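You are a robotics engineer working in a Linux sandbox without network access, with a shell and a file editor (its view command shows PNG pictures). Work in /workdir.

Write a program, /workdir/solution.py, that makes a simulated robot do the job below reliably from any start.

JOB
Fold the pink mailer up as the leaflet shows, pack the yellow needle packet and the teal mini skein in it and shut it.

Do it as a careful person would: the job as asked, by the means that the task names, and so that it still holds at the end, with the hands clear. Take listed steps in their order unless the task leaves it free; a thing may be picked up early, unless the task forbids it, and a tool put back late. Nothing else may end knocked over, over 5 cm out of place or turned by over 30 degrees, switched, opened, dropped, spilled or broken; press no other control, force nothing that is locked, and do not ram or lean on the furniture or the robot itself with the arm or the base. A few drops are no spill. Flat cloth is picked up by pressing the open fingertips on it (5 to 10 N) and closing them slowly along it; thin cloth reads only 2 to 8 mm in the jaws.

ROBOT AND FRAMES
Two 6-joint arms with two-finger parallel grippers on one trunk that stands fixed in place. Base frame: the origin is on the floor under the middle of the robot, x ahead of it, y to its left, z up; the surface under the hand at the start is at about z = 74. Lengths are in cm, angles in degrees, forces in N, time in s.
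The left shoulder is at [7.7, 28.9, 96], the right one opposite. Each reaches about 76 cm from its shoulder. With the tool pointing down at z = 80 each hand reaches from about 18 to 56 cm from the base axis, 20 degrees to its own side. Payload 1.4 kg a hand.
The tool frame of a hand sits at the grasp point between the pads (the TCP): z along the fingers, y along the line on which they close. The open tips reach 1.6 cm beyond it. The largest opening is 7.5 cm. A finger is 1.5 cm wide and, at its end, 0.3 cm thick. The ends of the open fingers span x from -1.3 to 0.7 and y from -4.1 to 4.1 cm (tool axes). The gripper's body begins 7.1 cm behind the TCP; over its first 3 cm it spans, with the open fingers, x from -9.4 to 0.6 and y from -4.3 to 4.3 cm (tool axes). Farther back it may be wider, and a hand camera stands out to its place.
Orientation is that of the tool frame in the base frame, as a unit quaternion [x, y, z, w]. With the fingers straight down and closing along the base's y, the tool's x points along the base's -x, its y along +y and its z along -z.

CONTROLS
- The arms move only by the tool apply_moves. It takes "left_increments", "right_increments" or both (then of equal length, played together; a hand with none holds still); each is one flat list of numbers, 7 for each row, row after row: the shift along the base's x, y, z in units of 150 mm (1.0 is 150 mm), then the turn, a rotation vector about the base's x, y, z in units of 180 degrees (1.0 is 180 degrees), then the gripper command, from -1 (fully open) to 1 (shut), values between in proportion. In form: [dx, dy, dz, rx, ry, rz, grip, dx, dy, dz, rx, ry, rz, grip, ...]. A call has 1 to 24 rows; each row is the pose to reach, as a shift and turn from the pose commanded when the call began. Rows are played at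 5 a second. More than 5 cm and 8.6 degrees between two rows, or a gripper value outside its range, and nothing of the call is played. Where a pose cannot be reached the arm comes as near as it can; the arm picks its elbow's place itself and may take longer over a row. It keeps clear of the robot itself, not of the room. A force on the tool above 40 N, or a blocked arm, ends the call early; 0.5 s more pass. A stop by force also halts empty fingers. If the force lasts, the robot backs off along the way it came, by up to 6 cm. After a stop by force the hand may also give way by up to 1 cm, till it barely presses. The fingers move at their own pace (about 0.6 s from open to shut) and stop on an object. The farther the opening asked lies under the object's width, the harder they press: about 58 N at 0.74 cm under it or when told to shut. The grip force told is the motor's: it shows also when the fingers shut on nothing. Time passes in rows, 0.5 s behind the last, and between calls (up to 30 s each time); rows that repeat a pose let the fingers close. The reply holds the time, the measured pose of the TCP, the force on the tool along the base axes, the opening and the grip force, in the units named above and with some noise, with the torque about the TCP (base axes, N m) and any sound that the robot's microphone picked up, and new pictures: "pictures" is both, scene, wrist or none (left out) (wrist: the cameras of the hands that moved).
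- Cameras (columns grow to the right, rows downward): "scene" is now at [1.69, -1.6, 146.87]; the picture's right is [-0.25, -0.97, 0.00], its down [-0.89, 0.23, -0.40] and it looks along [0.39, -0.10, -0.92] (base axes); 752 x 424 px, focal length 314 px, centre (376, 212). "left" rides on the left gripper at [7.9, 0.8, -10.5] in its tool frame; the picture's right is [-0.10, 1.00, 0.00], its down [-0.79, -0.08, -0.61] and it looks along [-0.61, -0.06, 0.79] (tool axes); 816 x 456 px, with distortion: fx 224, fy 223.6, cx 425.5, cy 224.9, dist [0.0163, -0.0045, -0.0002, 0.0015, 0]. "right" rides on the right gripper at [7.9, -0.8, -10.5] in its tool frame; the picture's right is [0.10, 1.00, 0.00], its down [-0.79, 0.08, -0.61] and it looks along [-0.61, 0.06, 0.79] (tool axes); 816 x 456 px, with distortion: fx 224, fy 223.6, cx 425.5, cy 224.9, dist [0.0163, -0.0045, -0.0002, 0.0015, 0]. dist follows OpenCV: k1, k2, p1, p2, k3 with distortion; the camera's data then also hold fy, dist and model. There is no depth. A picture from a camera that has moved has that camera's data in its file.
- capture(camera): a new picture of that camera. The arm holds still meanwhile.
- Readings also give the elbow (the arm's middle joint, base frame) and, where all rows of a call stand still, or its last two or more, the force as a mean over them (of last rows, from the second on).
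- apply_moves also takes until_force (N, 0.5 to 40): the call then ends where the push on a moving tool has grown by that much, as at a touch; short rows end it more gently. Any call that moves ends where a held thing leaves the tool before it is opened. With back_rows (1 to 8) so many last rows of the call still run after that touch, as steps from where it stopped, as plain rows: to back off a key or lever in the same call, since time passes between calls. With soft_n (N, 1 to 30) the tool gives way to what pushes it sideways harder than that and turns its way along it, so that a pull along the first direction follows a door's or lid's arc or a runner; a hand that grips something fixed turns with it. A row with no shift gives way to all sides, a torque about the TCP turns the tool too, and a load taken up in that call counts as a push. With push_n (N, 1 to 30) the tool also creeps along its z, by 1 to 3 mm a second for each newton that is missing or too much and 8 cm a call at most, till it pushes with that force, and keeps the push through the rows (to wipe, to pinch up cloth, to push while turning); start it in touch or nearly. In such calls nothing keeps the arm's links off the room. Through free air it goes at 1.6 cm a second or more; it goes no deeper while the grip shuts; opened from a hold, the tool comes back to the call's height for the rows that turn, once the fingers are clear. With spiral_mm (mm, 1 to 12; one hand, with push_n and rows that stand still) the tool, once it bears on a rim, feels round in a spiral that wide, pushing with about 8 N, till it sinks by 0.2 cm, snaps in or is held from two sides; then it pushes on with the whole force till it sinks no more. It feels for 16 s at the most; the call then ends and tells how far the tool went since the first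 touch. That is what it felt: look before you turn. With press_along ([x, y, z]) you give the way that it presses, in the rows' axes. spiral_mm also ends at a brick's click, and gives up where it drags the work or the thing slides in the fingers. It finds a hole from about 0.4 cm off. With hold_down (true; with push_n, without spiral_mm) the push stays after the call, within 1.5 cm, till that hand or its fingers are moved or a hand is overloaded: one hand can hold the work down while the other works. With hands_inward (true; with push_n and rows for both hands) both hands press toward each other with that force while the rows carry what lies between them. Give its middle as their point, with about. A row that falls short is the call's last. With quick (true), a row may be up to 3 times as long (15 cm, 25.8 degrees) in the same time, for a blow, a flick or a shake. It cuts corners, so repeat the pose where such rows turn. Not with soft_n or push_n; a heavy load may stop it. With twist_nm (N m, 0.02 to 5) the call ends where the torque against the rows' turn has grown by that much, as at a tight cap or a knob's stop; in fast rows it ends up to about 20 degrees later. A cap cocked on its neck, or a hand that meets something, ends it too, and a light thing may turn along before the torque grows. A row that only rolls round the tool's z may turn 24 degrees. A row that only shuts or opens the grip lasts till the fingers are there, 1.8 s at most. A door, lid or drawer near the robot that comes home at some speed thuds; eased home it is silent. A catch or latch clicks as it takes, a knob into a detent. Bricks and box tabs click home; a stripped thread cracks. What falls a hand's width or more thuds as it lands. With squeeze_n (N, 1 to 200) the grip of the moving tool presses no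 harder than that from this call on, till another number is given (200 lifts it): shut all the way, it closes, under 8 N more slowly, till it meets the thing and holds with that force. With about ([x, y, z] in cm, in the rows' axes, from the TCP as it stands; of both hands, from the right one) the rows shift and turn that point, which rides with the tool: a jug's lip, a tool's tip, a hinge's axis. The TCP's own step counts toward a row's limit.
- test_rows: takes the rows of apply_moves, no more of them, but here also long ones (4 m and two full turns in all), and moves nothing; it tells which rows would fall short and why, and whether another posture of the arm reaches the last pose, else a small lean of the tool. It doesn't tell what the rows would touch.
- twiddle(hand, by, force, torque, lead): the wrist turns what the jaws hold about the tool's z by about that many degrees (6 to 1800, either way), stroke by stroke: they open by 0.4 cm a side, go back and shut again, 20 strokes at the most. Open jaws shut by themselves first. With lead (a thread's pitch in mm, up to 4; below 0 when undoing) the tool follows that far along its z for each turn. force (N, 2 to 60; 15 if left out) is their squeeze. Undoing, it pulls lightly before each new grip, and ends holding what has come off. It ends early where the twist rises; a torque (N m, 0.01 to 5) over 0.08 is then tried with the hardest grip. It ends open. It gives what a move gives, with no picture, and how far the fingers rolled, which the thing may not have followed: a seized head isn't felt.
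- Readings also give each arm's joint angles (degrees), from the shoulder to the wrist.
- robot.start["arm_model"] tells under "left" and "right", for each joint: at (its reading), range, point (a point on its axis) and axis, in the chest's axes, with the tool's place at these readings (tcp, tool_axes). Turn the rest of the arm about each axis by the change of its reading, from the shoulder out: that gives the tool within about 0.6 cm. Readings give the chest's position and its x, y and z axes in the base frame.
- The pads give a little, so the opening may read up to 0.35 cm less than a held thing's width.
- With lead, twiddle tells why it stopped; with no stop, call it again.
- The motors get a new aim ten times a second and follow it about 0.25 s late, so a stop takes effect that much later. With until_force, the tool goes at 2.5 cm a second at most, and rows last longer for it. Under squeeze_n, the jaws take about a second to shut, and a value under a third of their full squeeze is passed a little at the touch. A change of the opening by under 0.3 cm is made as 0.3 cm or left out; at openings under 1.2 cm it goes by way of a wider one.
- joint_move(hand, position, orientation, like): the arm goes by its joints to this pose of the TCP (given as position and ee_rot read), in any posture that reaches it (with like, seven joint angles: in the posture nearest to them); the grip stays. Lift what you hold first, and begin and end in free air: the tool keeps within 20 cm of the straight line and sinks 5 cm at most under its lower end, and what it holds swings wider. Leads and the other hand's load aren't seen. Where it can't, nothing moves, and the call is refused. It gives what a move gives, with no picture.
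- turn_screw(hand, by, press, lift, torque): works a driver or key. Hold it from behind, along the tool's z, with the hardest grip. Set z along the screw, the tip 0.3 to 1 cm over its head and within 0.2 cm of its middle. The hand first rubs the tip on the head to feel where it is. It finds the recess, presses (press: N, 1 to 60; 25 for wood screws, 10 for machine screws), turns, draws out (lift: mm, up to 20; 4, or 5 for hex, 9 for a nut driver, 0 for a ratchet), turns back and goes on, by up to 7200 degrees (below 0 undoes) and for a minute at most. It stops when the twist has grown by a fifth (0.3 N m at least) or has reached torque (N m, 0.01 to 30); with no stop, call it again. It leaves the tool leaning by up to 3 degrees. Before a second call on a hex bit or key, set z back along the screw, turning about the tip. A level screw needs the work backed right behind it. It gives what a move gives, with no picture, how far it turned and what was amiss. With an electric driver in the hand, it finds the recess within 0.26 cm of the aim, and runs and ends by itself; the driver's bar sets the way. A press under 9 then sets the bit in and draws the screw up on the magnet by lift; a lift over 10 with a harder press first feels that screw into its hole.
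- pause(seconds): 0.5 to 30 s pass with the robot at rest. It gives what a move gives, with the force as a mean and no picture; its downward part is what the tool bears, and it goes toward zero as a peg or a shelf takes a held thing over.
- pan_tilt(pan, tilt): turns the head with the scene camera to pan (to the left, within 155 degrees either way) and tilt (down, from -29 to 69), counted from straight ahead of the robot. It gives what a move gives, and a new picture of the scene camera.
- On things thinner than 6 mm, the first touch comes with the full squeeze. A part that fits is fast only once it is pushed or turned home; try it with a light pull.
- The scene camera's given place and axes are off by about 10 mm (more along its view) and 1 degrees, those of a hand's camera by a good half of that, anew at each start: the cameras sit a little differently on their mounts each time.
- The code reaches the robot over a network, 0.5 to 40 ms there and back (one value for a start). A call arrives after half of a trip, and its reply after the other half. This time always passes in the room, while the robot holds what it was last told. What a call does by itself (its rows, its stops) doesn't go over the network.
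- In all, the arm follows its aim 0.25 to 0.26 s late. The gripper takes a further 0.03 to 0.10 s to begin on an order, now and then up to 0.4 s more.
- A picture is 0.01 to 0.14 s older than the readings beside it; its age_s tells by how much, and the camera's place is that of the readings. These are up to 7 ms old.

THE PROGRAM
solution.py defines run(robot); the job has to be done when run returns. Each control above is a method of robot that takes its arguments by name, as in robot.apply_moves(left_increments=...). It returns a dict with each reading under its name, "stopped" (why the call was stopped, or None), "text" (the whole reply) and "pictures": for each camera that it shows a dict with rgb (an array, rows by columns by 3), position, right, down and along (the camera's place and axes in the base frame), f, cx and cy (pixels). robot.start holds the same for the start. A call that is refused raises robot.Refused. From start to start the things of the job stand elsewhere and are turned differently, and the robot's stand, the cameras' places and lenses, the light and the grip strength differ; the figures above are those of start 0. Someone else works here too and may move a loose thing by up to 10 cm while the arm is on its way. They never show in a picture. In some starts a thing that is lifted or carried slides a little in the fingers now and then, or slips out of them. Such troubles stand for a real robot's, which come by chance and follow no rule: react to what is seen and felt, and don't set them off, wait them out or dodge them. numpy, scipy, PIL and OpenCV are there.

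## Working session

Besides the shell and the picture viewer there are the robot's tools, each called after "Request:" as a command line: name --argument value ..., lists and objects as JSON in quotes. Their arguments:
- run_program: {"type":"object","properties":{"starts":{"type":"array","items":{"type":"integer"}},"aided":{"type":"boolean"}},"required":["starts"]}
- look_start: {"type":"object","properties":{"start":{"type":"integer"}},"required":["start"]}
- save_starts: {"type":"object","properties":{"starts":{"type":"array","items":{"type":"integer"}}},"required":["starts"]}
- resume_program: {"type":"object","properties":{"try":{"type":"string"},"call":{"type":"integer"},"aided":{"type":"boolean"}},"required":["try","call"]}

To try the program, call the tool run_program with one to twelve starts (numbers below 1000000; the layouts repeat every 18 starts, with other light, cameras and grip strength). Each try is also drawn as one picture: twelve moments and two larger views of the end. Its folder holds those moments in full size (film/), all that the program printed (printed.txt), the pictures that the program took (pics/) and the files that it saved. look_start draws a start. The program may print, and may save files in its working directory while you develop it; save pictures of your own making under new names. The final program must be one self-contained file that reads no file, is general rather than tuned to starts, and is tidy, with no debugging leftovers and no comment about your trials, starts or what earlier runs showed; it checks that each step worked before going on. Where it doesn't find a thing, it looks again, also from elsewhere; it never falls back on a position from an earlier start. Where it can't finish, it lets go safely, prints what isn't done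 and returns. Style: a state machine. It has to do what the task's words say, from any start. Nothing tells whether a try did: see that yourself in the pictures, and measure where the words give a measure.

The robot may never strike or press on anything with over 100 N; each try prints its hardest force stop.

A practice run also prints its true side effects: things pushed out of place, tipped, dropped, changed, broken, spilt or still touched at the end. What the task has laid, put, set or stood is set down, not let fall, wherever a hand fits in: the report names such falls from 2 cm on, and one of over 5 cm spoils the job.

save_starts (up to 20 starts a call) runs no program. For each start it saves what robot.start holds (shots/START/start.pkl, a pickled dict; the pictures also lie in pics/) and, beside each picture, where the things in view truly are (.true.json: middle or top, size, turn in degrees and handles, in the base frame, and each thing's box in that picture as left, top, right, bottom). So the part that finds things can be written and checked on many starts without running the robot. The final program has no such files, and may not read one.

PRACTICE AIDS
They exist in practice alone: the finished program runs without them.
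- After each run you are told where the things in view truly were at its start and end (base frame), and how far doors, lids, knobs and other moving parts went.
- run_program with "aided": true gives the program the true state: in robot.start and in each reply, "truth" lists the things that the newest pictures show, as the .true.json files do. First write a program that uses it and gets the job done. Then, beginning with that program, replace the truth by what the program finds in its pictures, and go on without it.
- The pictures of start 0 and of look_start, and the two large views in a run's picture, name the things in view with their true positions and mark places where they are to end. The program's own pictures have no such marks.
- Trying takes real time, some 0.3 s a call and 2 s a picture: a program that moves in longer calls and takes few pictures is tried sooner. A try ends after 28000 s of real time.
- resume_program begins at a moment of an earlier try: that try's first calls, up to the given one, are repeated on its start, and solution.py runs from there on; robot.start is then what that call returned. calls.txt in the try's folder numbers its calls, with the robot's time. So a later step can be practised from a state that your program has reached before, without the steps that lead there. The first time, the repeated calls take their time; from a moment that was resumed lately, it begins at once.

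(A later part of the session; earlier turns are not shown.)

View /workdir/v/a.png

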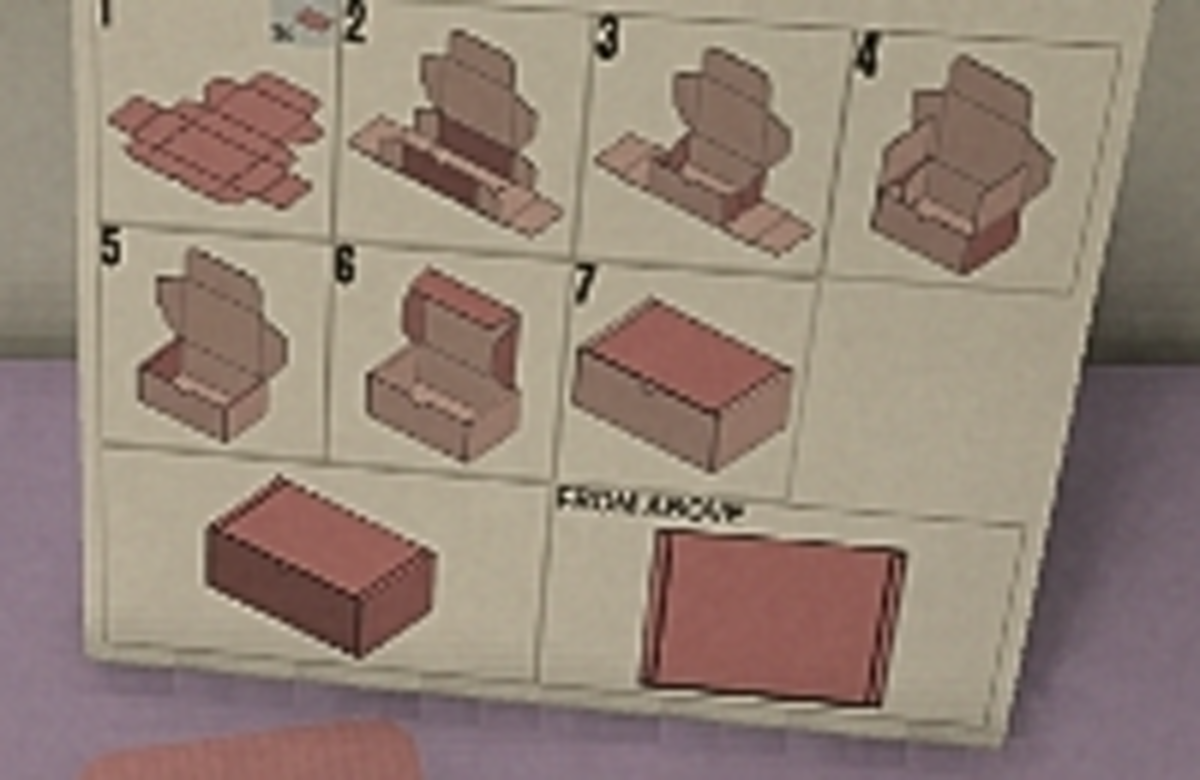

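```bash
cd /workdir; pip list 2>/dev/null | head -50; which gcc g++ cc
cat > solution.py <<'E'
import numpy as np, time
from scipy.spatial.transform import Rotation as Rot
def run(robot):
    s=robot.start
    print(list(s.keys()))
    print([m for m in dir(robot) if not m.startswith('_')])
    t=time.time()
    r=robot.apply_moves(left_increments=[0,0,0.2,0,0,0,-1, 0,0,0.3,0,0,0,1])
    print(r['text'], list(r.keys()), time.time()-t)
    r=robot.test_rows(left_increments=[3,0,0.2,0,0,0,-1])
    print(r)
    # left: look at the leaflet
    def q(yaw,pitch):
        return (Rot.from_euler('z',yaw,degrees=True)*Rot.from_euler('y',-pitch,degrees=True)*Rot.from_quat([0,1,0,0])).as_quat().tolist()
    t=time.time()
    r=robot.joint_move(hand='left',position=[62,8,92],orientation=q(-10,25))
    print(r['text'], time.time()-t)
    r=robot.capture(camera='left'); print(r['text'], time.time()-t)
    r=robot.joint_move(hand='left',position=[52,8,92],orientation=q(0,-35))
    print(r['text'], time.time()-t)
    r=robot.capture(camera='left')
    r=robot.joint_move(hand='left',position=[48,18,82],orientation=q(0,-30))
    r=robot.capture(camera='left')
    r=robot.joint_move(hand='left',position=[40,12,85],orientation=q(0,0))
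    r=robot.joint_move(hand='right',position=[40,-12,90],orientation=q(90,40))
    print(r['text'], time.time()-t)
    r=robot.capture(camera='right')
    r=robot.capture(camera='scene')
    r=robot.joint_move(hand='left',position=[40,12,85],orientation=q(-90,0))
    print(r['text'], time.time()-t)
    r=robot.capture(camera='right')
    r=robot.capture(camera='scene')
    r=robot.capture(camera='left')
E
```

```text
which: no gcc in (/usr/local/sbin:/usr/local/bin:/usr/sbin:/usr/bin:/sbin:/bin)
which: no g++ in (/usr/local/sbin:/usr/local/bin:/usr/sbin:/usr/bin:/sbin:/bin)
which: no cc in (/usr/local/sbin:/usr/local/bin:/usr/sbin:/usr/bin:/sbin:/bin)
```

Request:
run_program --starts '[5]' --aided true

```text
start 5: the program crashed; ended at 1 s after 3 calls; force stops 0; side effects: none; picture: runs/002_start5/film.png
truly, at the start (base frame, cm): pink mailer middle [42.8, 6.5, 74.1], turned -79.0 degrees; yellow needle packet middle [42.2, -33.4, 74.8], turned -81.0 degrees; pink mailer inside top [43.2, 6.5, 74.3], turned -79.0 degrees; teal mini skein middle [39.0, 33.6, 75.7], turned -26.0 degrees; pink mailer left front ear middle [31.9, 16.2, 74.1], turned to -0.0 degrees (shut 90.0, open 0.0); pink mailer left wall top middle [39.8, 22.2, 74.1], turned to 0.0 degrees (shut 90.0, open 0.0); pink mailer left outer wall middle [40.5, 18.8, 74.1], turned to -0.0 degrees (shut 90.0, open 0.0); pink mailer left inner wall middle [39.2, 25.5, 74.1], turned to 0.0 degrees (shut 90.0, open 0.0); pink mailer left back ear middle [49.4, 19.6, 74.1], turned to 0.0 degrees (shut 90.0, open 0.0); pink mailer front wall middle [34.0, 4.8, 74.1], turned to 0.0 degrees (shut 90.0, open 0.0); pink mailer back wall middle [51.7, 8.2, 74.1], turned to -0.0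 degrees (shut 90.0, open 0.0); pink mailer left lid wing middle [58.6, 20.2, 74.1], turned to 0.0 degrees (shut 90.0, open 0.0); pink mailer right front ear middle [36.2, -6.6, 74.1], turned to -0.0 degrees (shut 90.0, open 0.0); pink mailer right outer wall middle [45.2, -5.8, 74.1], turned to -0.0 degrees (shut 90.0, open 0.0); pink mailer lid middle [60.5, 9.8, 74.1], turned to -0.0 degrees (shut 90.0, open 0.0); pink mailer right back ear middle [53.8, -3.3, 74.1], turned to 0.0 degrees (shut 90.0, open 0.0)
truly, at the end (base frame, cm): pink mailer middle [42.8, 6.5, 74.1], turned -79.0 degrees; yellow needle packet middle [42.2, -33.4, 74.8], turned -81.0 degrees; pink mailer inside top [43.2, 6.5, 74.3], turned -79.0 degrees; teal mini skein middle [39.0, 33.6, 75.7], turned -26.0 degrees; pink mailer left front ear middle [31.9, 16.2, 74.1], turned to -0.0 degrees (shut 90.0, open 0.0); pink mailer left wall top middle [39.8, 22.2, 74.1], turned to 0.0 degrees (shut 90.0, open 0.0); pink mailer left outer wall middle [40.5, 18.8, 74.1], turned to -0.0 degrees (shut 90.0, open 0.0); pink mailer left inner wall middle [39.2, 25.5, 74.1], turned to 0.0 degrees (shut 90.0, open 0.0); pink mailer left back ear middle [49.4, 19.6, 74.1], turned to 0.0 degrees (shut 90.0, open 0.0); pink mailer front wall middle [34.0, 4.8, 74.1], turned to 0.0 degrees (shut 90.0, open 0.0); pink mailer back wall middle [51.7, 8.2, 74.1], turned to -0.0 degrees (shut 90.0, open 0.0); pink mailer left lid wing middle [58.6, 20.2, 74.1], turned to 0.0 degrees (shut 90.0, open 0.0); pink mailer right front ear middle [36.2, -6.6, 74.1], turned to -0.0 degrees (shut 90.0, open 0.0); pink mailer lid middle [60.5, 9.8, 74.1], turned to -0.0 degrees (shut 90.0, open 0.0); pink mailer right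 outer wall middle [45.2, -5.8, 74.1], turned to -0.0 degrees (shut 90.0, open 0.0); pink mailer right back ear middle [53.8, -3.3, 74.1], turned to 0.0 degrees (shut 90.0, open 0.0)
truly, parts that move: pink mailer left front ear turns from 90 (shut) to 0 (open) degrees: -0 at the start, -0 to -0 on the way, -0 at the end; pink mailer left wall top turns from 90 (shut) to 0 (open) degrees: 0 at the start, 0 to 0 on the way, 0 at the end; pink mailer left outer wall turns from 90 (shut) to 0 (open) degrees: -0 at the start, -0 to -0 on the way, -0 at the end; pink mailer left inner wall turns from 90 (shut) to 0 (open) degrees: 0 at the start, 0 to 0 on the way, 0 at the end; pink mailer left back ear turns from 90 (shut) to 0 (open) degrees: 0 at the start, 0 to 0 on the way, 0 at the end; pink mailer front wall turns from 90 (shut) to 0 (open) degrees: 0 at the start, 0 to 0 on the way, 0 at the end; pink mailer back wall turns from 90 (shut) to 0 (open) degrees: -0 at the start, -0 to -0 on the way, -0 at the end; pink mailer left lid wing turns from 90 (shut) to 0 (open) degrees: 0 at the start, 0 to 0 on the way, 0 at the end
98, 0.19, 0.0], 'pivot': [41.1, 15.6, 74.1], 'now': -0.0, 'shut_open': [90.0, 0.0]}, {'name': 'pink mailer left inner wall', 'centre': [39.2, 25.5, 74.1], 'handles': [[38.8, 27.8, 74.1]], 'moves': 'turns', 'axis': [0.98, 0.19, 0.0], 'pivot': [39.8, 22.5, 74.1], 'now': 0.0, 'shut_open': [90.0, 0.0]}, {'name': 'pink mailer left back ear', 'centre': [49.4, 19.6, 74.1], 'handles': [[48.6, 21.5, 74.1]], 'moves': 'turns', 'axis': [0.98, 0.19, 0.0], 'pivot': [50.1, 17.0, 74.1], 'now': 0.0, 'shut_open': [90.0, 0.0]}, {'name': 'pink mailer front wall', 'centre': [34.0, 4.8, 74.1], 'moves': 'turns', 'axis': [-0.19, 0.98, 0.0], 'pivot': [37.0, 5.4, 74.1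], 'now': 0.0, 'shut_open': [90.0, 0.0]}, {'name': 'pink mailer back wall', 'centre': [51.7, 8.2, 74.1], 'moves': 'turns', 'axis': [0.19, -0.98, 0.0], 'pivot': [48.6, 7.6, 74.1], 'now': -0.0, 'shut_open': [90.0, 0.0]}, {'name': 'pink mailer left lid wing', 'centre': [58.6, 20.2, 74.1], 'handles': [[59.3, 22.6, 74.1]], 'moves': 'turns', 'axis': [0.98, 0.19, 0.0], 'pivot': [58.8, 17.9, 74.1], 'now': 0.0, 'shut_open': [90.0, 0.0]}, {'name': 'pink mailer right front ear', 'centre': [36.2, -6.6, 74.1], 'handles': [[37.0, -8.6, 74.1]], 'moves': 'turns', 'axis': [-0.98, -0.19, 0.0], 'pivot': [35.5, -4.1, 74.1], 'now': -0.0, 'shut_open': [90.0, 0.0]}, {'name': 'pink mailer lid', 'centre': [60.5, 9.8, 74.1], 'moves': 'turns', 'axis': [0.19, -0.98, 0.0], 'pivot': [54.8, 8.8, 74.1], 'now': -0.0, 'shut_open': [90.0, 0.0]}, {'name': 'pink mailer right outer wall', 'centre': [45.2, -5.8, 74.1], 'moves': 'turns', 'axis': [-0.98, -0.19, 0.0], 'pivot': [44.6, -2.7, 74.1], 'now': -0.0, 'shut_open': [90.0, 0.0]}, {'name': 'pink mailer right back ear', 'centre': [53.8, -3.3, 74.1], 'handles': [[53.8, -5.4, 74.1]], 'moves': 'turns', 'axis': [-0.98, -0.19, 0.0], 'pivot': [53.5, -0.7, 74.1], 'now': 0.0, 'shut_open': [90.0, 0.0]}], 'pictures': {}}
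Traceback (most recent call last):
  File "solution.py", line 16, in run
    r=robot.joint_move(hand='left',position=[62,8,92],orientation=q(-10,25))
Refused: it found no way there; nothing moved
```

```bash
cd /workdir; ls -R runs/002_start5 | head -30; cut -c1-900 runs/002_start5/printed.txt | head -50; cat runs/002_start5/calls.txt | cut -c1-300; python3 -c "
import pkgutil; print([m.name for m in pkgutil.iter_modules() if 'site' in str(m.module_finder) or 'dist-' in str(m.module_finder)])"
```

```text
runs/002_start5:
calls.txt
film
film.png
pics
printed.txt
solution.py

runs/002_start5/film:
00_0s.png
01_0s.png
02_0s.png
03_0s.png
04_0s.png
05_0s.png
06_1s.png
07_1s.png
08_1s.png
09_1s.png
10_1s.png
11_1s.png

runs/002_start5/pics:
000_left.json
000_left.png
000_right.json
000_right.png
000_scene.json
000_scene.png
['stopped', 'text', 'time_s', 'left_position', 'left_ee_rot', 'left_force', 'left_wrist_torque', 'left_grip_width', 'left_gripper_force', 'left_joint angles', 'left_elbow', 'right_position', 'right_ee_rot', 'right_force', 'right_wrist_torque', 'right_grip_width', 'right_gripper_force', 'right_joint angles', 'right_elbow', 'chest position', 'chest axes', 'head pan, tilt', 'truth', 'pictures', 'arm_model']
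['Refused', 'start']
time_s: 1.0
left_position: [33.86, 20.82, 99.44]
left_ee_rot: [0.007, 1.0, 0.0, 0.009]
left_force: [-0.5, -0.1, -0.7]
left_wrist_torque: [0.03, -0.02, 0.01]
left_grip_width: 0.0
left_gripper_force: 41.8
left_joint angles: [16.1, 13.0, 0.0, 86.6, 79.3, 90.3, 15.4]
left_elbow: [13.58, 27.81, 121.69]
right_position: [34.74, -49.91, 95.16]
right_ee_rot: [0.004, 1.0, -0.007, 0.002]
right_force: [0.7, 0.0, 0.4]
right_wrist_torque: [0.04, -0.01, 0.01]
right_grip_width: 7.5
right_gripper_force: 0.0
right_joint angles: [-30.8, 25.2, 0.0, 80.1, 74.2, 90.6, -30.3]
right_elbow: [17.39, -36.79, 119.88]
left joints allow a turn about the tool's z of: [140.0, -100.0]
chest position: [0.01, -0.01, 96.0]
chest axes: [[1.0, 0.0, 0.0], [0.0, 1.0, 0.0], [0.0, 0.0, 1.0]]
head pan, tilt: [2.2, 61.5] ['stopped', 'text', 'time_s', 'left_position', 'left_ee_rot', 'left_force', 'left_wrist_torque', 'left_grip_width', 'left_gripper_force', 'left_joint angles', 'left_elbow', 'right_position', 'right_ee_rot', 'right_force', 'right_wrist_torque', 'right_grip_width', 'right_gripper_force', 'right_joint angles', 'right_elbow', "left joints allow a turn about the tool's z of", 'chest position', 'chest axes', 'head pan, tilt', 'truth', 'pictures'] 0.4008815288543701
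{'stopped': None, 'text': 'left hand would fall short: row 1 (row 1: joint 4 at its end (1 is at the shoulder); short by 38.1 cm and 0.0 degrees; no clear posture reaches the last pose from here)', 'left hand would fall short': 'row 1 (row 1: joint 4 at its end (1 is at the shoulder); short by 38.1 cm and 0.0 degrees; no clear posture reaches the last pose from here)', 'truth': [{'name': 'pink mailer', 'centre': [42.8, 6.5, 74.1], 'size': [18.6, 11.8, 0.3], 'yaw': -79.0, 'tilt': 0, 'foot_top_z': [74.0, 74.3]}, {'name': 'yellow needle packet', 'centre': [42.2, -33.4, 74.8], 'size': [8.5, 2.4, 1.7], 'yaw': -81.0, 'tilt': 0, 'foot_top_z': [74.0, 75.7]}, {'name': 'pink mailer inside', 'top': [43.2, 6.5, 74.3], 'size': [14.2, 9.1], 'yaw': -79.0}, {'name': 'teal mini skein', 'centre': [39.0, 33.6, 75.7], 'size': [8.8, 3.5, 3.6], 'yaw': -26.0, 'tilt': 22, 'foot_top_z': [73.2, 78.2]}, {'name': '
Traceback (most recent call last):
  File "solution.py", line 16, in run
    r=robot.joint_move(hand='left',position=[62,8,92],orientation=q(-10,25))
Refused: it found no way there; nothing moved
1 1.0 s apply_moves
2 1.0 s test_rows
['OpenGL', 'PIL', 'absl', 'etils', 'fsspec', 'glfw', 'importlib_resources', 'mujoco', 'numpy', 'scipy', 'typing_extensions', 'zipp']
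```

```bash
cd /workdir; cat > armfit.py <<'E'
import pickle, numpy as np
from scipy.spatial.transform import Rotation as Rot
np.set_printoptions(precision=3,suppress=True,linewidth=200)
for i in (0,5,9):
  d=pickle.load(open(f'shots/{i}/start.pkl','rb'))
  for s in ('left','right'):
    m=d['arm_model'][s]
    P=np.array(m['point']);A=np.array(m['axis']);at=np.array(m['at']);tcp=np.array(m['tcp']);T=np.array(m['tool_axes']).T
    ref=np.array([0,0,0,90,90,90,0.])
    for j in range(6,-1,-1):
        if j==2: continue
        R=Rot.from_rotvec(A[j]*np.radians(ref[j]-at[j])).as_matrix()
        P[j+1:]=(P[j+1:]-P[j])@R.T+P[j]; A[j+1:]=A[j+1:]@R.T; tcp=R@(tcp-P[j])+P[j]; T=R@T
    print(i,s); print(np.c_[P,A]); print(tcp,T.ravel())
E
python3 armfit.py | head -40; python3 -c "import mujoco; print(mujoco.__version__)"
```

```text
0 left
[[ 6.    30.    -4.09   0.     0.    -1.   ]
 [ 8.    30.     0.    -0.     1.     0.   ]
 [ 8.    30.     0.     0.     0.     0.   ]
 [ 7.998 30.002 26.402 -0.     1.     0.   ]
 [32.495 29.997 32.4   -0.     1.     0.   ]
 [36.45  29.999 25.004  1.     0.     0.   ]
 [32.496 30.004 21.469 -0.    -0.     1.   ]]
[28.099 30.005  8.367] [-1. -0.  0. -0.  1.  0. -0.  0. -1.]
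0 right
[[  6.    -30.     -4.09    0.      0.      1.   ]
 [  8.001 -30.001   0.      0.      1.      0.   ]
 [  8.001 -30.001   0.      0.      0.      0.   ]
 [  8.001 -29.995  26.403   0.      1.     -0.   ]
 [ 32.502 -29.994  32.403   0.      1.     -0.   ]
 [ 36.45  -30.005  24.996  -1.      0.      0.   ]
 [ 32.503 -29.998  21.472   0.     -0.     -1.   ]]
[ 28.099 -30.008   8.367] [-1.  0.  0.  0.  1. -0.  0. -0. -1.]
5 left
[[ 6.    30.    -4.09   0.     0.    -1.   ]
 [ 7.997 30.001 -0.    -0.     1.     0.   ]
 [ 7.997 30.001 -0.     0.     0.     0.   ]
 [ 8.006 29.996 26.399 -0.     1.     0.   ]
 [32.502 30.    32.404 -0.     1.     0.   ]
 [36.45  30.001 24.999  1.     0.     0.   ]
 [32.501 29.999 21.474 -0.     0.     1.   ]]
[28.102 29.998  8.367] [-1. -0.  0. -0.  1. -0. -0. -0. -1.]
5 right
[[  6.    -30.     -4.09    0.      0.      1.   ]
 [  8.    -29.997   0.     -0.      1.      0.   ]
 [  8.    -29.997   0.      0.      0.      0.   ]
 [  8.003 -30.001  26.4    -0.      1.     -0.   ]
 [ 32.502 -29.995  32.4    -0.      1.     -0.   ]
 [ 36.456 -30.001  25.005  -1.     -0.     -0.   ]
 [ 32.499 -29.998  21.469   0.      0.     -1.   ]]
[ 28.097 -30.003   8.369] [-1. -0.  0. -0.  1.  0. -0.  0. -1.]
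9 left
[[ 6.    30.    -4.09   0.     0.    -1.   ]
 [ 8.006 29.998  0.     0.     1.     0.   ]
 [ 8.006 29.998  0.     0.     0.     0.   ]
3.10.0
```

```bash
cd /workdir; cat > kin.py <<'E'
import numpy as np
from scipy.spatial.transform import Rotation as Rot
SIGN={'left':1,'right':-1}
LO=np.array([-148,-88,2,-88,2,-118.]); HI=np.array([173,118,175,88,178,118.])
def rot(ax,deg):
    ax=np.asarray(ax,float); return Rot.from_rotvec(ax/np.linalg.norm(ax)*np.radians(deg)).as_matrix()
DOWN=np.diag([-1.,1,-1])
def chain(side,q):
    s=SIGN[side]
    pts=np.array([[6,30*s,96],[8,30*s,96],[8,30*s,122.4],[32.5,30*s,128.4],[32.5,30*s,121],[32.5,30*s,121],[28.1,30*s,104.37]],float)
    ax=np.array([[0,0,-s],[0,1,0],[0,1,0],[0,1,0],[s,0,0],[0,0,s]],float)
    d=np.asarray(q)-[0,0,90,90,90,0]
    R=np.eye(3); p=pts[0].copy(); P=[];Rs=[];A=[]
    for j in range(6):
        P.append(p.copy()); A.append(R@ax[j]); R=R@rot(ax[j],d[j]); Rs.append(R); p=p+R@(pts[j+1]-pts[j])
    return p,R@DOWN,np.array(P),np.array(A),Rs
def fk(side,q): return chain(side,q)[:2]
def ik(side,p,R):
    s=SIGN[side]
    W=np.asarray(p)-4.4*R[:,0]-16.63*R[:,2]-[6,30*s,96]
    az=np.degrees(np.arctan2(W[1],W[0]))
    L=rot([0,0,1],-az)@R
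    z=L[:,2]
    q6=90+s*np.degrees(np.arcsin(np.clip(z[1],-1,1)))
    pitch=np.degrees(np.arctan2(z[0],z[2]))%360
    r=np.hypot(W[0],W[1])-2-7.4*np.sin(np.radians(pitch)); h=W[2]-7.4*np.cos(np.radians(pitch))
    a,b=26.4,np.hypot(24.5,6); D=np.hypot(r,h)
    c=(D*D-a*a-b*b)/(2*a*b)
    if abs(c)>1: return None
    bend=np.arccos(c)
    q2=np.degrees(np.arctan2(r,h)-np.arctan2(b*np.sin(bend),a+b*np.cos(bend)))
    q4=np.degrees(bend+np.arctan2(6,24.5))
    q5=pitch-q2-q4
    M=(rot([0,1,0],pitch-180)@rot([s,0,0],q6-90)).T@L@DOWN.T
    q7=s*np.degrees(np.arctan2(M[1,0],M[0,0]))
    return np.array([-s*az,q2,q4,q5,q6,q7])
def margin(q):
    return -99 if q is None else float(np.min(np.r_[q-LO,HI-q]))
if __name__=='__main__':
    import pickle
    for i in range(3):
        d=pickle.load(open(f'shots/{i}/start.pkl','rb'))
        for s in SIGN:
            q=np.delete(d[s+'_joint angles'],2); p,R=fk(s,q)
            print(p.round(2),d[s+'_position'],ik(s,d[s+'_position'],Rot.from_quat(d[s+'_ee_rot']).as_matrix()).round(1),q)
    for k in range(5):
        for s in SIGN:
            q=LO+(HI-LO)*(0.5+0.3*(np.random.rand(6)-.5)); q[3]=40; q[1]+=20
            print(np.abs(ik(s,*fk(s,q))-q).max())
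E
python3 kin.py
```

```text
[32.07 10.09 95.23] [32.07, 10.09, 95.21] [33.4 20.  87.2 72.3 90.3 32.9] [33.4 19.9 87.3 72.2 90.4 32.9]
[ 28.06 -18.18 102.64] [28.02, -18.2, 102.66] [23.9  4.2 89.5 85.8 89.7 23.5] [23.9  4.3 89.5 85.8 89.6 23.5]
[31.14 12.34 95.2 ] [31.15, 12.35, 95.17] [30.9 15.7 93.1 70.8 90.  30.4] [30.9 15.6 93.1 70.8 89.9 30.3]
[ 30.13 -14.52 101.09] [30.09, -14.55, 101.09] [28.3 11.4 84.9 83.2 89.6 27.8] [28.4 11.5 84.8 83.2 89.7 27.8]
[28.96 41.9  95.11] [28.98, 41.86, 95.12] [-23.2   6.6 104.2  69.7  90.5 -22.8] [-23.3   6.6 104.3  69.6  90.5 -22.8]
[ 33.01 -21.68  98.62] [33.01, -21.74, 98.64] [14.7 11.1 90.8 77.6 89.8 14.2] [14.7 11.2 90.8 77.6 89.6 14.1]
4.263256414560601e-14
5.684341886080802e-14
5.684341886080802e-14
2.842170943040401e-14
9.947598300641403e-14
7.105427357601002e-15
5.684341886080802e-14
2.842170943040401e-14
4.263256414560601e-14
4.263256414560601e-14
```

```bash
cd /workdir; cat > base.py <<'E'
import numpy as np, time, pickle, cv2
from scipy.spatial.transform import Rotation as Rot
from kin import *
np.set_printoptions(precision=2,suppress=True,linewidth=200)
def ori(yaw=0,pitch=0,roll=0):
    "fingers down; pitch>0 tips point ahead; yaw about z; roll about tool z first"
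    return rot([0,0,1],yaw)@rot([0,1,0],-pitch)@rot([0,0,1],roll)@DOWN
def gv(w): return float(np.clip(1-2*w/7.5,-1,1))
class Bot:
    def __init__(s,robot,cmd=None):
        s.r=robot; s.last=robot.start; s.truth={}; s.n=0
        s.cmd={h:[*s.pose(h),s.last[h+'_grip_width']] for h in SIGN}
        s.take(robot.start); s.n=0
    def take(s,r):
        if 'left_position' in r: s.last=r
        s.n+=1
        for t in r.get('truth') or []: s.truth[t['name'].replace('pink mailer ','')]=t
        return r
    def pose(s,h): return np.array(s.last[h+'_position'],float),Rot.from_quat(s.last[h+'_ee_rot']).as_matrix()
    def force(s,h): return np.array(s.last[h+'_force'])
    def angles(s):
        ab=lambda n:''.join(w[0] for w in n.split()).upper() if n!='lid' else 'LID'
        return ' '.join(f"{ab(n)}={t['now']:.0f}" for n,t in sorted(s.truth.items()) if 'now' in t and abs(t['now'])>0.6)
    def frame(s):
        m=s.truth['pink mailer']; return np.array(m['centre'][:2]+[74.]),rot([0,0,1],m['yaw'])
    def log(s,tag,hs=('left','right')):
        m=s.truth.get('pink mailer',{})
        o=f"[{s.n}] {tag} t={s.last['time_s']}"
        for h in hs:
            p,R=s.pose(h); o+=f" | {h[0]} {p} d{p-s.cmd[h][0]} F{s.force(h).round(0)} w{s.last[h+'_grip_width']}"
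        print(o,'|',m.get('centre'),m.get('yaw'),m.get('tilt'),s.angles(),('STOP '+str(s.last['stopped'])) if s.last['stopped'] else '')
    def go(s,step=3.0,turn=8.0,**kw):
        "left=[(p,R,w),...] right=[...]; None keeps the value"
        paths={h:kw.pop(h) for h in SIGN if h in kw}
        paths={h:([v] if isinstance(v,tuple) else v) for h,v in paths.items()}
        cur={h:list(s.cmd[h]) for h in paths}; rows={h:[] for h in paths}
        for k in range(max(len(v) for v in paths.values())):
            tg={}; n=1
            for h,v in paths.items():
                w=list(v[min(k,len(v)-1)])+[None,None]
                tg[h]=[cur[h][i] if w[i] is None else w[i] for i in range(3)]; tg[h][0]=np.array(tg[h][0],float)
                n=max(n,np.ceil(np.linalg.norm(tg[h][0]-cur[h][0])/step-1e-6),np.ceil(np.degrees(Rot.from_matrix(tg[h][1]@cur[h][1].T).magnitude())/turn-1e-6))
            for h in paths:
                rv=Rot.from_matrix(tg[h][1]@cur[h][1].T).as_rotvec()
                for i in range(1,int(n)+1):
                    f=i/n; rows[h].append([cur[h][0]+f*(tg[h][0]-cur[h][0]),Rot.from_rotvec(rv*f).as_matrix()@cur[h][1],cur[h][2]+f*(tg[h][2]-cur[h][2])])
                cur[h]=tg[h]
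        N=len(rows[h]); pic=kw.pop('pictures',None)
        for h in rows:
            m=min(margin(ik(h,p,R)) for p,R,w in rows[h])
            if m<0: print('  !! reach',h,m)
        for a in range(0,N,24):
            args={}
            for h in rows:
                p0,R0,_=s.cmd[h]
                args[h+'_increments']=[float(x) for p,R,w in rows[h][a:a+24] for x in np.r_[(p-p0)/15,Rot.from_matrix(R@R0.T).as_rotvec()/np.pi,gv(w)]]
            if pic and a+24>=N: args['pictures']=pic
            r=s.take(s.r.apply_moves(**args,**kw))
            for h in rows: s.cmd[h]=rows[h][a:a+24][-1]
            if r['stopped']:
                for h in rows: s.cmd[h]=[*s.pose(h),s.cmd[h][2]]
                break
        return r
    def jm(s,h,p,R):
        q=ik(h,p,R); 
        if margin(q)<0: print('  !! jm reach',h,q)
        r=s.take(s.r.joint_move(hand=h,position=[float(x) for x in p],orientation=Rot.from_matrix(R).as_quat().tolist()))
        s.cmd[h][:2]=[np.array(p,float),R]; return r
    def cap(s,c): return s.take(s.r.capture(camera=c))['pictures'][c]
E
cat > mk.py <<'E'
import sys,re
src=''
for f in sys.argv[1:]:
    t=open(f).read()
    t=t.split("if __name__=='__main__'")[0]
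    t=re.sub(r'^from (kin|base|vis|lib\w*) import \*\n','',t,flags=re.M)
    src+=t+'\n'
open('solution.py','w').write(src)
E
cat > e1.py <<'E'
from base import *
def run(robot):
    b=Bot(robot)
    t=time.time()
    b.go(left=([58,8,96],ori(-20,35)),right=([35,-30,95],ori()),pictures='wrist'); b.log('leaf'); print(time.time()-t)
    b.go(left=([44,8,86],ori(0,0)),pictures='wrist'); b.log('a'); print(time.time()-t)
    b.go(left=([46,14,78],ori(-60,0)),pictures='wrist'); b.log('b'); print(time.time()-t)
    b.go(left=([40,12,80],ori(0,0)),right=([40,-12,84],ori(90,60)),pictures='both'); b.log('c'); print(time.time()-t)
    b.go(left=([40,12,80],ori(-90,0))); b.cap('right'); b.log('d')
    b.go(left=([40,12,80],ori(-90,0),0)); b.cap('right'); b.cap('left'); b.log('d')
    b.go(left=([40,12,80],ori(45,0),0)); b.cap('right'); b.log('d')
    b.go(left=([40,12,80],ori(-45,0),0)); b.cap('right'); b.log('d')
    r=b.go(left=([40,12,72],ori(-45,0),0),until_force=5,step=0.5); b.log('touch'); print(r['text'])
    r=b.go(left=(None,)); b.log('still')
    b.cap('right')
    print(time.time()-t)
E
python3 mk.py kin.py base.py e1.py; python3 -c "
from base import *
for h,p,R in [('left',[58,8,96],ori(-20,35)),('right',[40,-12,84],ori(90,60)),('left',[40,12,80],ori(45,0)),('left',[40,12,80],ori(-90,0))]: print(ik(h,p,R))"
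```

```text
[23.28 47.47 46.33 51.25 91.88  2.68]
[  9.68  25.61 119.24  18.92  31.38 -71.17]
[21.86 37.97 96.24 45.79 90.   66.86]
[ 33.38  39.35  93.81  46.84  90.   -56.62]
```

Request:
run_program --starts '[5]' --aided true

```text
start 5: the program ran to its end; ended at 25 s after 16 calls; force stops 0; side effects: none; picture: runs/003_start5/film.png
truly, at the start (base frame, cm): pink mailer middle [42.8, 6.5, 74.1], turned -79.0 degrees; yellow needle packet middle [42.2, -33.4, 74.8], turned -81.0 degrees; pink mailer inside top [43.2, 6.5, 74.3], turned -79.0 degrees; teal mini skein middle [39.0, 33.6, 75.7], turned -26.0 degrees; pink mailer left front ear middle [31.9, 16.2, 74.1], turned to -0.0 degrees (shut 90.0, open 0.0); pink mailer left wall top middle [39.8, 22.2, 74.1], turned to 0.0 degrees (shut 90.0, open 0.0); pink mailer left outer wall middle [40.5, 18.8, 74.1], turned to -0.0 degrees (shut 90.0, open 0.0); pink mailer left inner wall middle [39.2, 25.5, 74.1], turned to 0.0 degrees (shut 90.0, open 0.0); pink mailer left back ear middle [49.4, 19.6, 74.1], turned to 0.0 degrees (shut 90.0, open 0.0); pink mailer front wall middle [34.0, 4.8, 74.1], turned to 0.0 degrees (shut 90.0, open 0.0); pink mailer back wall middle [51.7, 8.2, 74.1], turned to -0.0 degrees (shut 90.0, open 0.0); pink mailer left lid wing middle [58.6, 20.2, 74.1], turned to 0.0 degrees (shut 90.0, open 0.0); pink mailer right front ear middle [36.2, -6.6, 74.1], turned to -0.0 degrees (shut 90.0, open 0.0); pink mailer right outer wall middle [45.2, -5.8, 74.1], turned to -0.0 degrees (shut 90.0, open 0.0); pink mailer lid middle [60.5, 9.8, 74.1], turned to -0.0 degrees (shut 90.0, open 0.0); pink mailer right back ear middle [53.8, -3.3, 74.1],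 turned to 0.0 degrees (shut 90.0, open 0.0)
truly, at the end (base frame, cm): pink mailer middle [42.8, 6.5, 74.2], turned -79.0 degrees; yellow needle packet middle [42.2, -33.4, 74.8], turned -81.0 degrees; pink mailer inside top [43.2, 6.5, 74.3], turned -79.0 degrees; teal mini skein middle [39.0, 33.6, 75.7], turned -26.0 degrees; pink mailer left outer wall middle [40.5, 18.8, 74.2], turned to 0.0 degrees (shut 90.0, open 0.0); pink mailer left front ear middle [31.9, 16.2, 74.2], turned to 0.0 degrees (shut 90.0, open 0.0); pink mailer front wall middle [34.0, 4.8, 74.2], turned to 0.0 degrees (shut 90.0, open 0.0); pink mailer left wall top middle [39.8, 22.2, 74.2], turned to -0.0 degrees (shut 90.0, open 0.0); pink mailer right inner wall middle [46.5, -12.6, 74.2], turned to -0.0 degrees (shut 90.0, open 0.0); pink mailer right wall top middle [45.8, -9.2, 74.2], turned to -0.0 degrees (shut 90.0, open 0.0); pink mailer right front ear middle [36.2, -6.6, 74.2], turned to -0.0 degrees (shut 90.0, open 0.0); pink mailer left back ear middle [49.4, 19.6, 74.2], turned to 0.0 degrees (shut 90.0, open 0.0); pink mailer back wall middle [51.7, 8.2, 74.2], turned to -0.0 degrees (shut 90.0, open 0.0); pink mailer right outer wall middle [45.2, -5.8, 74.2], turned to 0.0 degrees (shut 90.0, open 0.0); pink mailer left inner wall middle [39.2, 25.5, 74.2], turned to -0.0 degrees (shut 90.0, open 0.0); pink mailer right back ear middle [53.8, -3.3, 74.2], turned to -0.0 degrees (shut 90.0, open 0.0)
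truly, parts that move: pink mailer left front ear turns from 90 (shut) to 0 (open) degrees: -0 at the start, -0 to -0 on the way, 0 at the end; pink mailer left wall top turns from 90 (shut) to 0 (open) degrees: 0 at the start, 0 to 0 on the way, -0 at the end; pink mailer left outer wall turns from 90 (shut) to 0 (open) degrees: -0 at the start, -0 to -0 on the way, 0 at the end; pink mailer left inner wall turns from 90 (shut) to 0 (open) degrees: 0 at the start, 0 to 0 on the way, -0 at the end; pink mailer left back ear turns from 90 (shut) to 0 (open) degrees: 0 at the start, 0 to 0 on the way, 0 at the end; pink mailer front wall turns from 90 (shut) to 0 (open) degrees: 0 at the start, 0 to 0 on the way, 0 at the end; pink mailer back wall turns from 90 (shut) to 0 (open) degrees: -0 at the start, -0 to -0 on the way, -0 at the end; pink mailer left lid wing turns from 90 (shut) to 0 (open) degrees: 0 at the start, 0 to 0 on the way, 0 at the end
 [ 34.86 -29.99  95.  ] d[-0.14  0.01  0.  ] F[ 1. -0.  0.] w7.5 | [42.8, 6.5, 74.1] -79.0 0  
5.0062525272369385
[4] c t=9.9 | l [39.9  12.28 79.84] d[-0.1   0.28 -0.16] F[ 2. -2. -0.] w7.5 | r [ 40.06 -12.32  83.71] d[ 0.06 -0.32 -0.29] F[-1.  0.  0.] w7.5 | [42.8, 6.5, 74.1] -79.0 0  
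7.5856122970581055
[6] d t=12.9 | l [39.64 12.23 79.84] d[-0.36  0.23 -0.16] F[ 1. -1. -2.] w7.5 | r [ 40.12 -12.1   83.88] d[ 0.12 -0.1  -0.12] F[-0.  1.  0.] w7.5 | [42.8, 6.5, 74.1] -79.0 0  
[9] d t=14.1 | l [39.79 12.19 79.84] d[-0.21  0.19 -0.16] F[ 1. -1. -1.] w0.0 | r [ 40.12 -12.09  83.88] d[ 0.12 -0.09 -0.12] F[-1. -0.  0.] w7.5 | [42.8, 6.5, 74.1] -79.0 0  
[11] d t=18.1 | l [39.77 12.28 79.82] d[-0.23  0.28 -0.18] F[ 2. -1. -0.] w0.0 | r [ 40.14 -12.08  83.88] d[ 0.14 -0.08 -0.12] F[-1.  0. -1.] w7.5 | [42.8, 6.5, 74.1] -79.0 0  
[13] d t=21.1 | l [40.09 11.98 80.06] d[ 0.09 -0.02  0.06] F[ 0. -0.  1.] w0.0 | r [ 40.14 -12.08  83.88] d[ 0.14 -0.08 -0.12] F[-1.  1. -0.] w7.5 | [42.8, 6.5, 74.1] -79.0 0  
[14] touch t=23.9 | l [40.02 12.07 75.96] d[0. 0. 0.] F[-2.  1.  1.] w0.0 | r [ 40.15 -12.1   83.89] d[ 0.15 -0.1  -0.11] F[-1. -0.  1.] w7.5 | [42.8, 6.5, 74.2] -79.0 0  STOP stopped in row 11 (left hand): the force on the tool changed by as much as was asked; the commanded pose now lies on the row's line, as far along as the tool got
time_s: 23.9
left_position: [40.02, 12.07, 75.96]
left_ee_rot: [0.377, 0.926, 0.002, 0.0]
left_force: [-2.1, 0.9, 0.8]
left_wrist_torque: [-0.01, 0.01, 0.03]
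left_grip_width: 0.0
left_gripper_force: 38.7
left_joint angles: [29.5, 47.8, 0.0, 88.9, 43.3, 90.2, -14.8]
left_elbow: [24.82, 19.41, 113.7]
right_position: [40.15, -12.1, 83.89]
right_ee_rot: [-0.611, 0.618, 0.348, 0.351]
right_force: [-0.6, -0.4, 0.6]
right_wrist_torque: [-0.01, 0.03, 0.04]
right_grip_width: 7.5
right_gripper_force: 0.1
right_joint angles: [9.7, 25.6, 0.0, 119.3, 18.4, 32.2, -70.3]
right_elbow: [19.21, -27.7, 119.8]
left joints allow a turn about the tool's z of: [100.0, -140.0]
chest position: [0.01, -0.01, 96.0]
chest axes: [[1.0, 0.0, 0.0], [0.0, 1.0, 0.0], [0.0, 0.0, 1.0]]
head pan, tilt: [2.2, 61.5]
stopped in row 11 (left hand): the force on the tool changed by as much as was asked; the commanded pose now lies on the row's line, as far along as the tool got
[15] still t=24.6 | l [40.03 12.07 75.96] d[0.01 0.   0.  ] F[-1.  0.  0.] w0.0 | r [ 40.15 -12.1   83.89] d[ 0.15 -0.1  -0.11] F[-1. -0.  0.] w7.5 | [42.8, 6.5, 74.2] -79.0 0  
17.69758105278015
```

```bash
cd /workdir; ls runs/003_start5/pics/*.png; cat > mont.py <<'E'
import sys,cv2,numpy as np,os
# mont.py out cols scale files...
out,cols,sc=sys.argv[1],int(sys.argv[2]),float(sys.argv[3])
ims=[]
for f in sys.argv[4:]:
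    im=cv2.imread(f); im=cv2.resize(im,(int(816*sc),int(456*sc)),interpolation=cv2.INTER_AREA if sc<1 else cv2.INTER_CUBIC)
    im=(255*(im/255.)**0.7).astype(np.uint8)
    cv2.putText(im,os.path.basename(f)[:-4],(5,18),0,0.55,(0,255,255),2); ims.append(im)
while len(ims)%cols: ims.append(ims[0]*0)
cv2.imwrite(out,np.vstack([np.hstack(ims[i:i+cols]) for i in range(0,len(ims),cols)]))
E
cd runs/003_start5/pics; python3 /workdir/mont.py /workdir/v/a.png 2 1 $(ls *.png | grep -v ^000 | head -8);  python3 /workdir/mont.py /workdir/v/b.png 2 1 $(ls *.png | grep -v ^000 | tail -n +9)
```

```text
runs/003_start5/pics/000_left.png
runs/003_start5/pics/000_right.png
runs/003_start5/pics/000_scene.png
runs/003_start5/pics/001_left.png
runs/003_start5/pics/001_right.png
runs/003_start5/pics/002_left.png
runs/003_start5/pics/003_left.png
runs/003_start5/pics/005_left.png
runs/003_start5/pics/005_right.png
runs/003_start5/pics/005_scene.png
runs/003_start5/pics/007_right.png
runs/003_start5/pics/009_right.png
runs/003_start5/pics/010_left.png
runs/003_start5/pics/013_right.png
runs/003_start5/pics/015_right.png
runs/003_start5/pics/019_right.png
```

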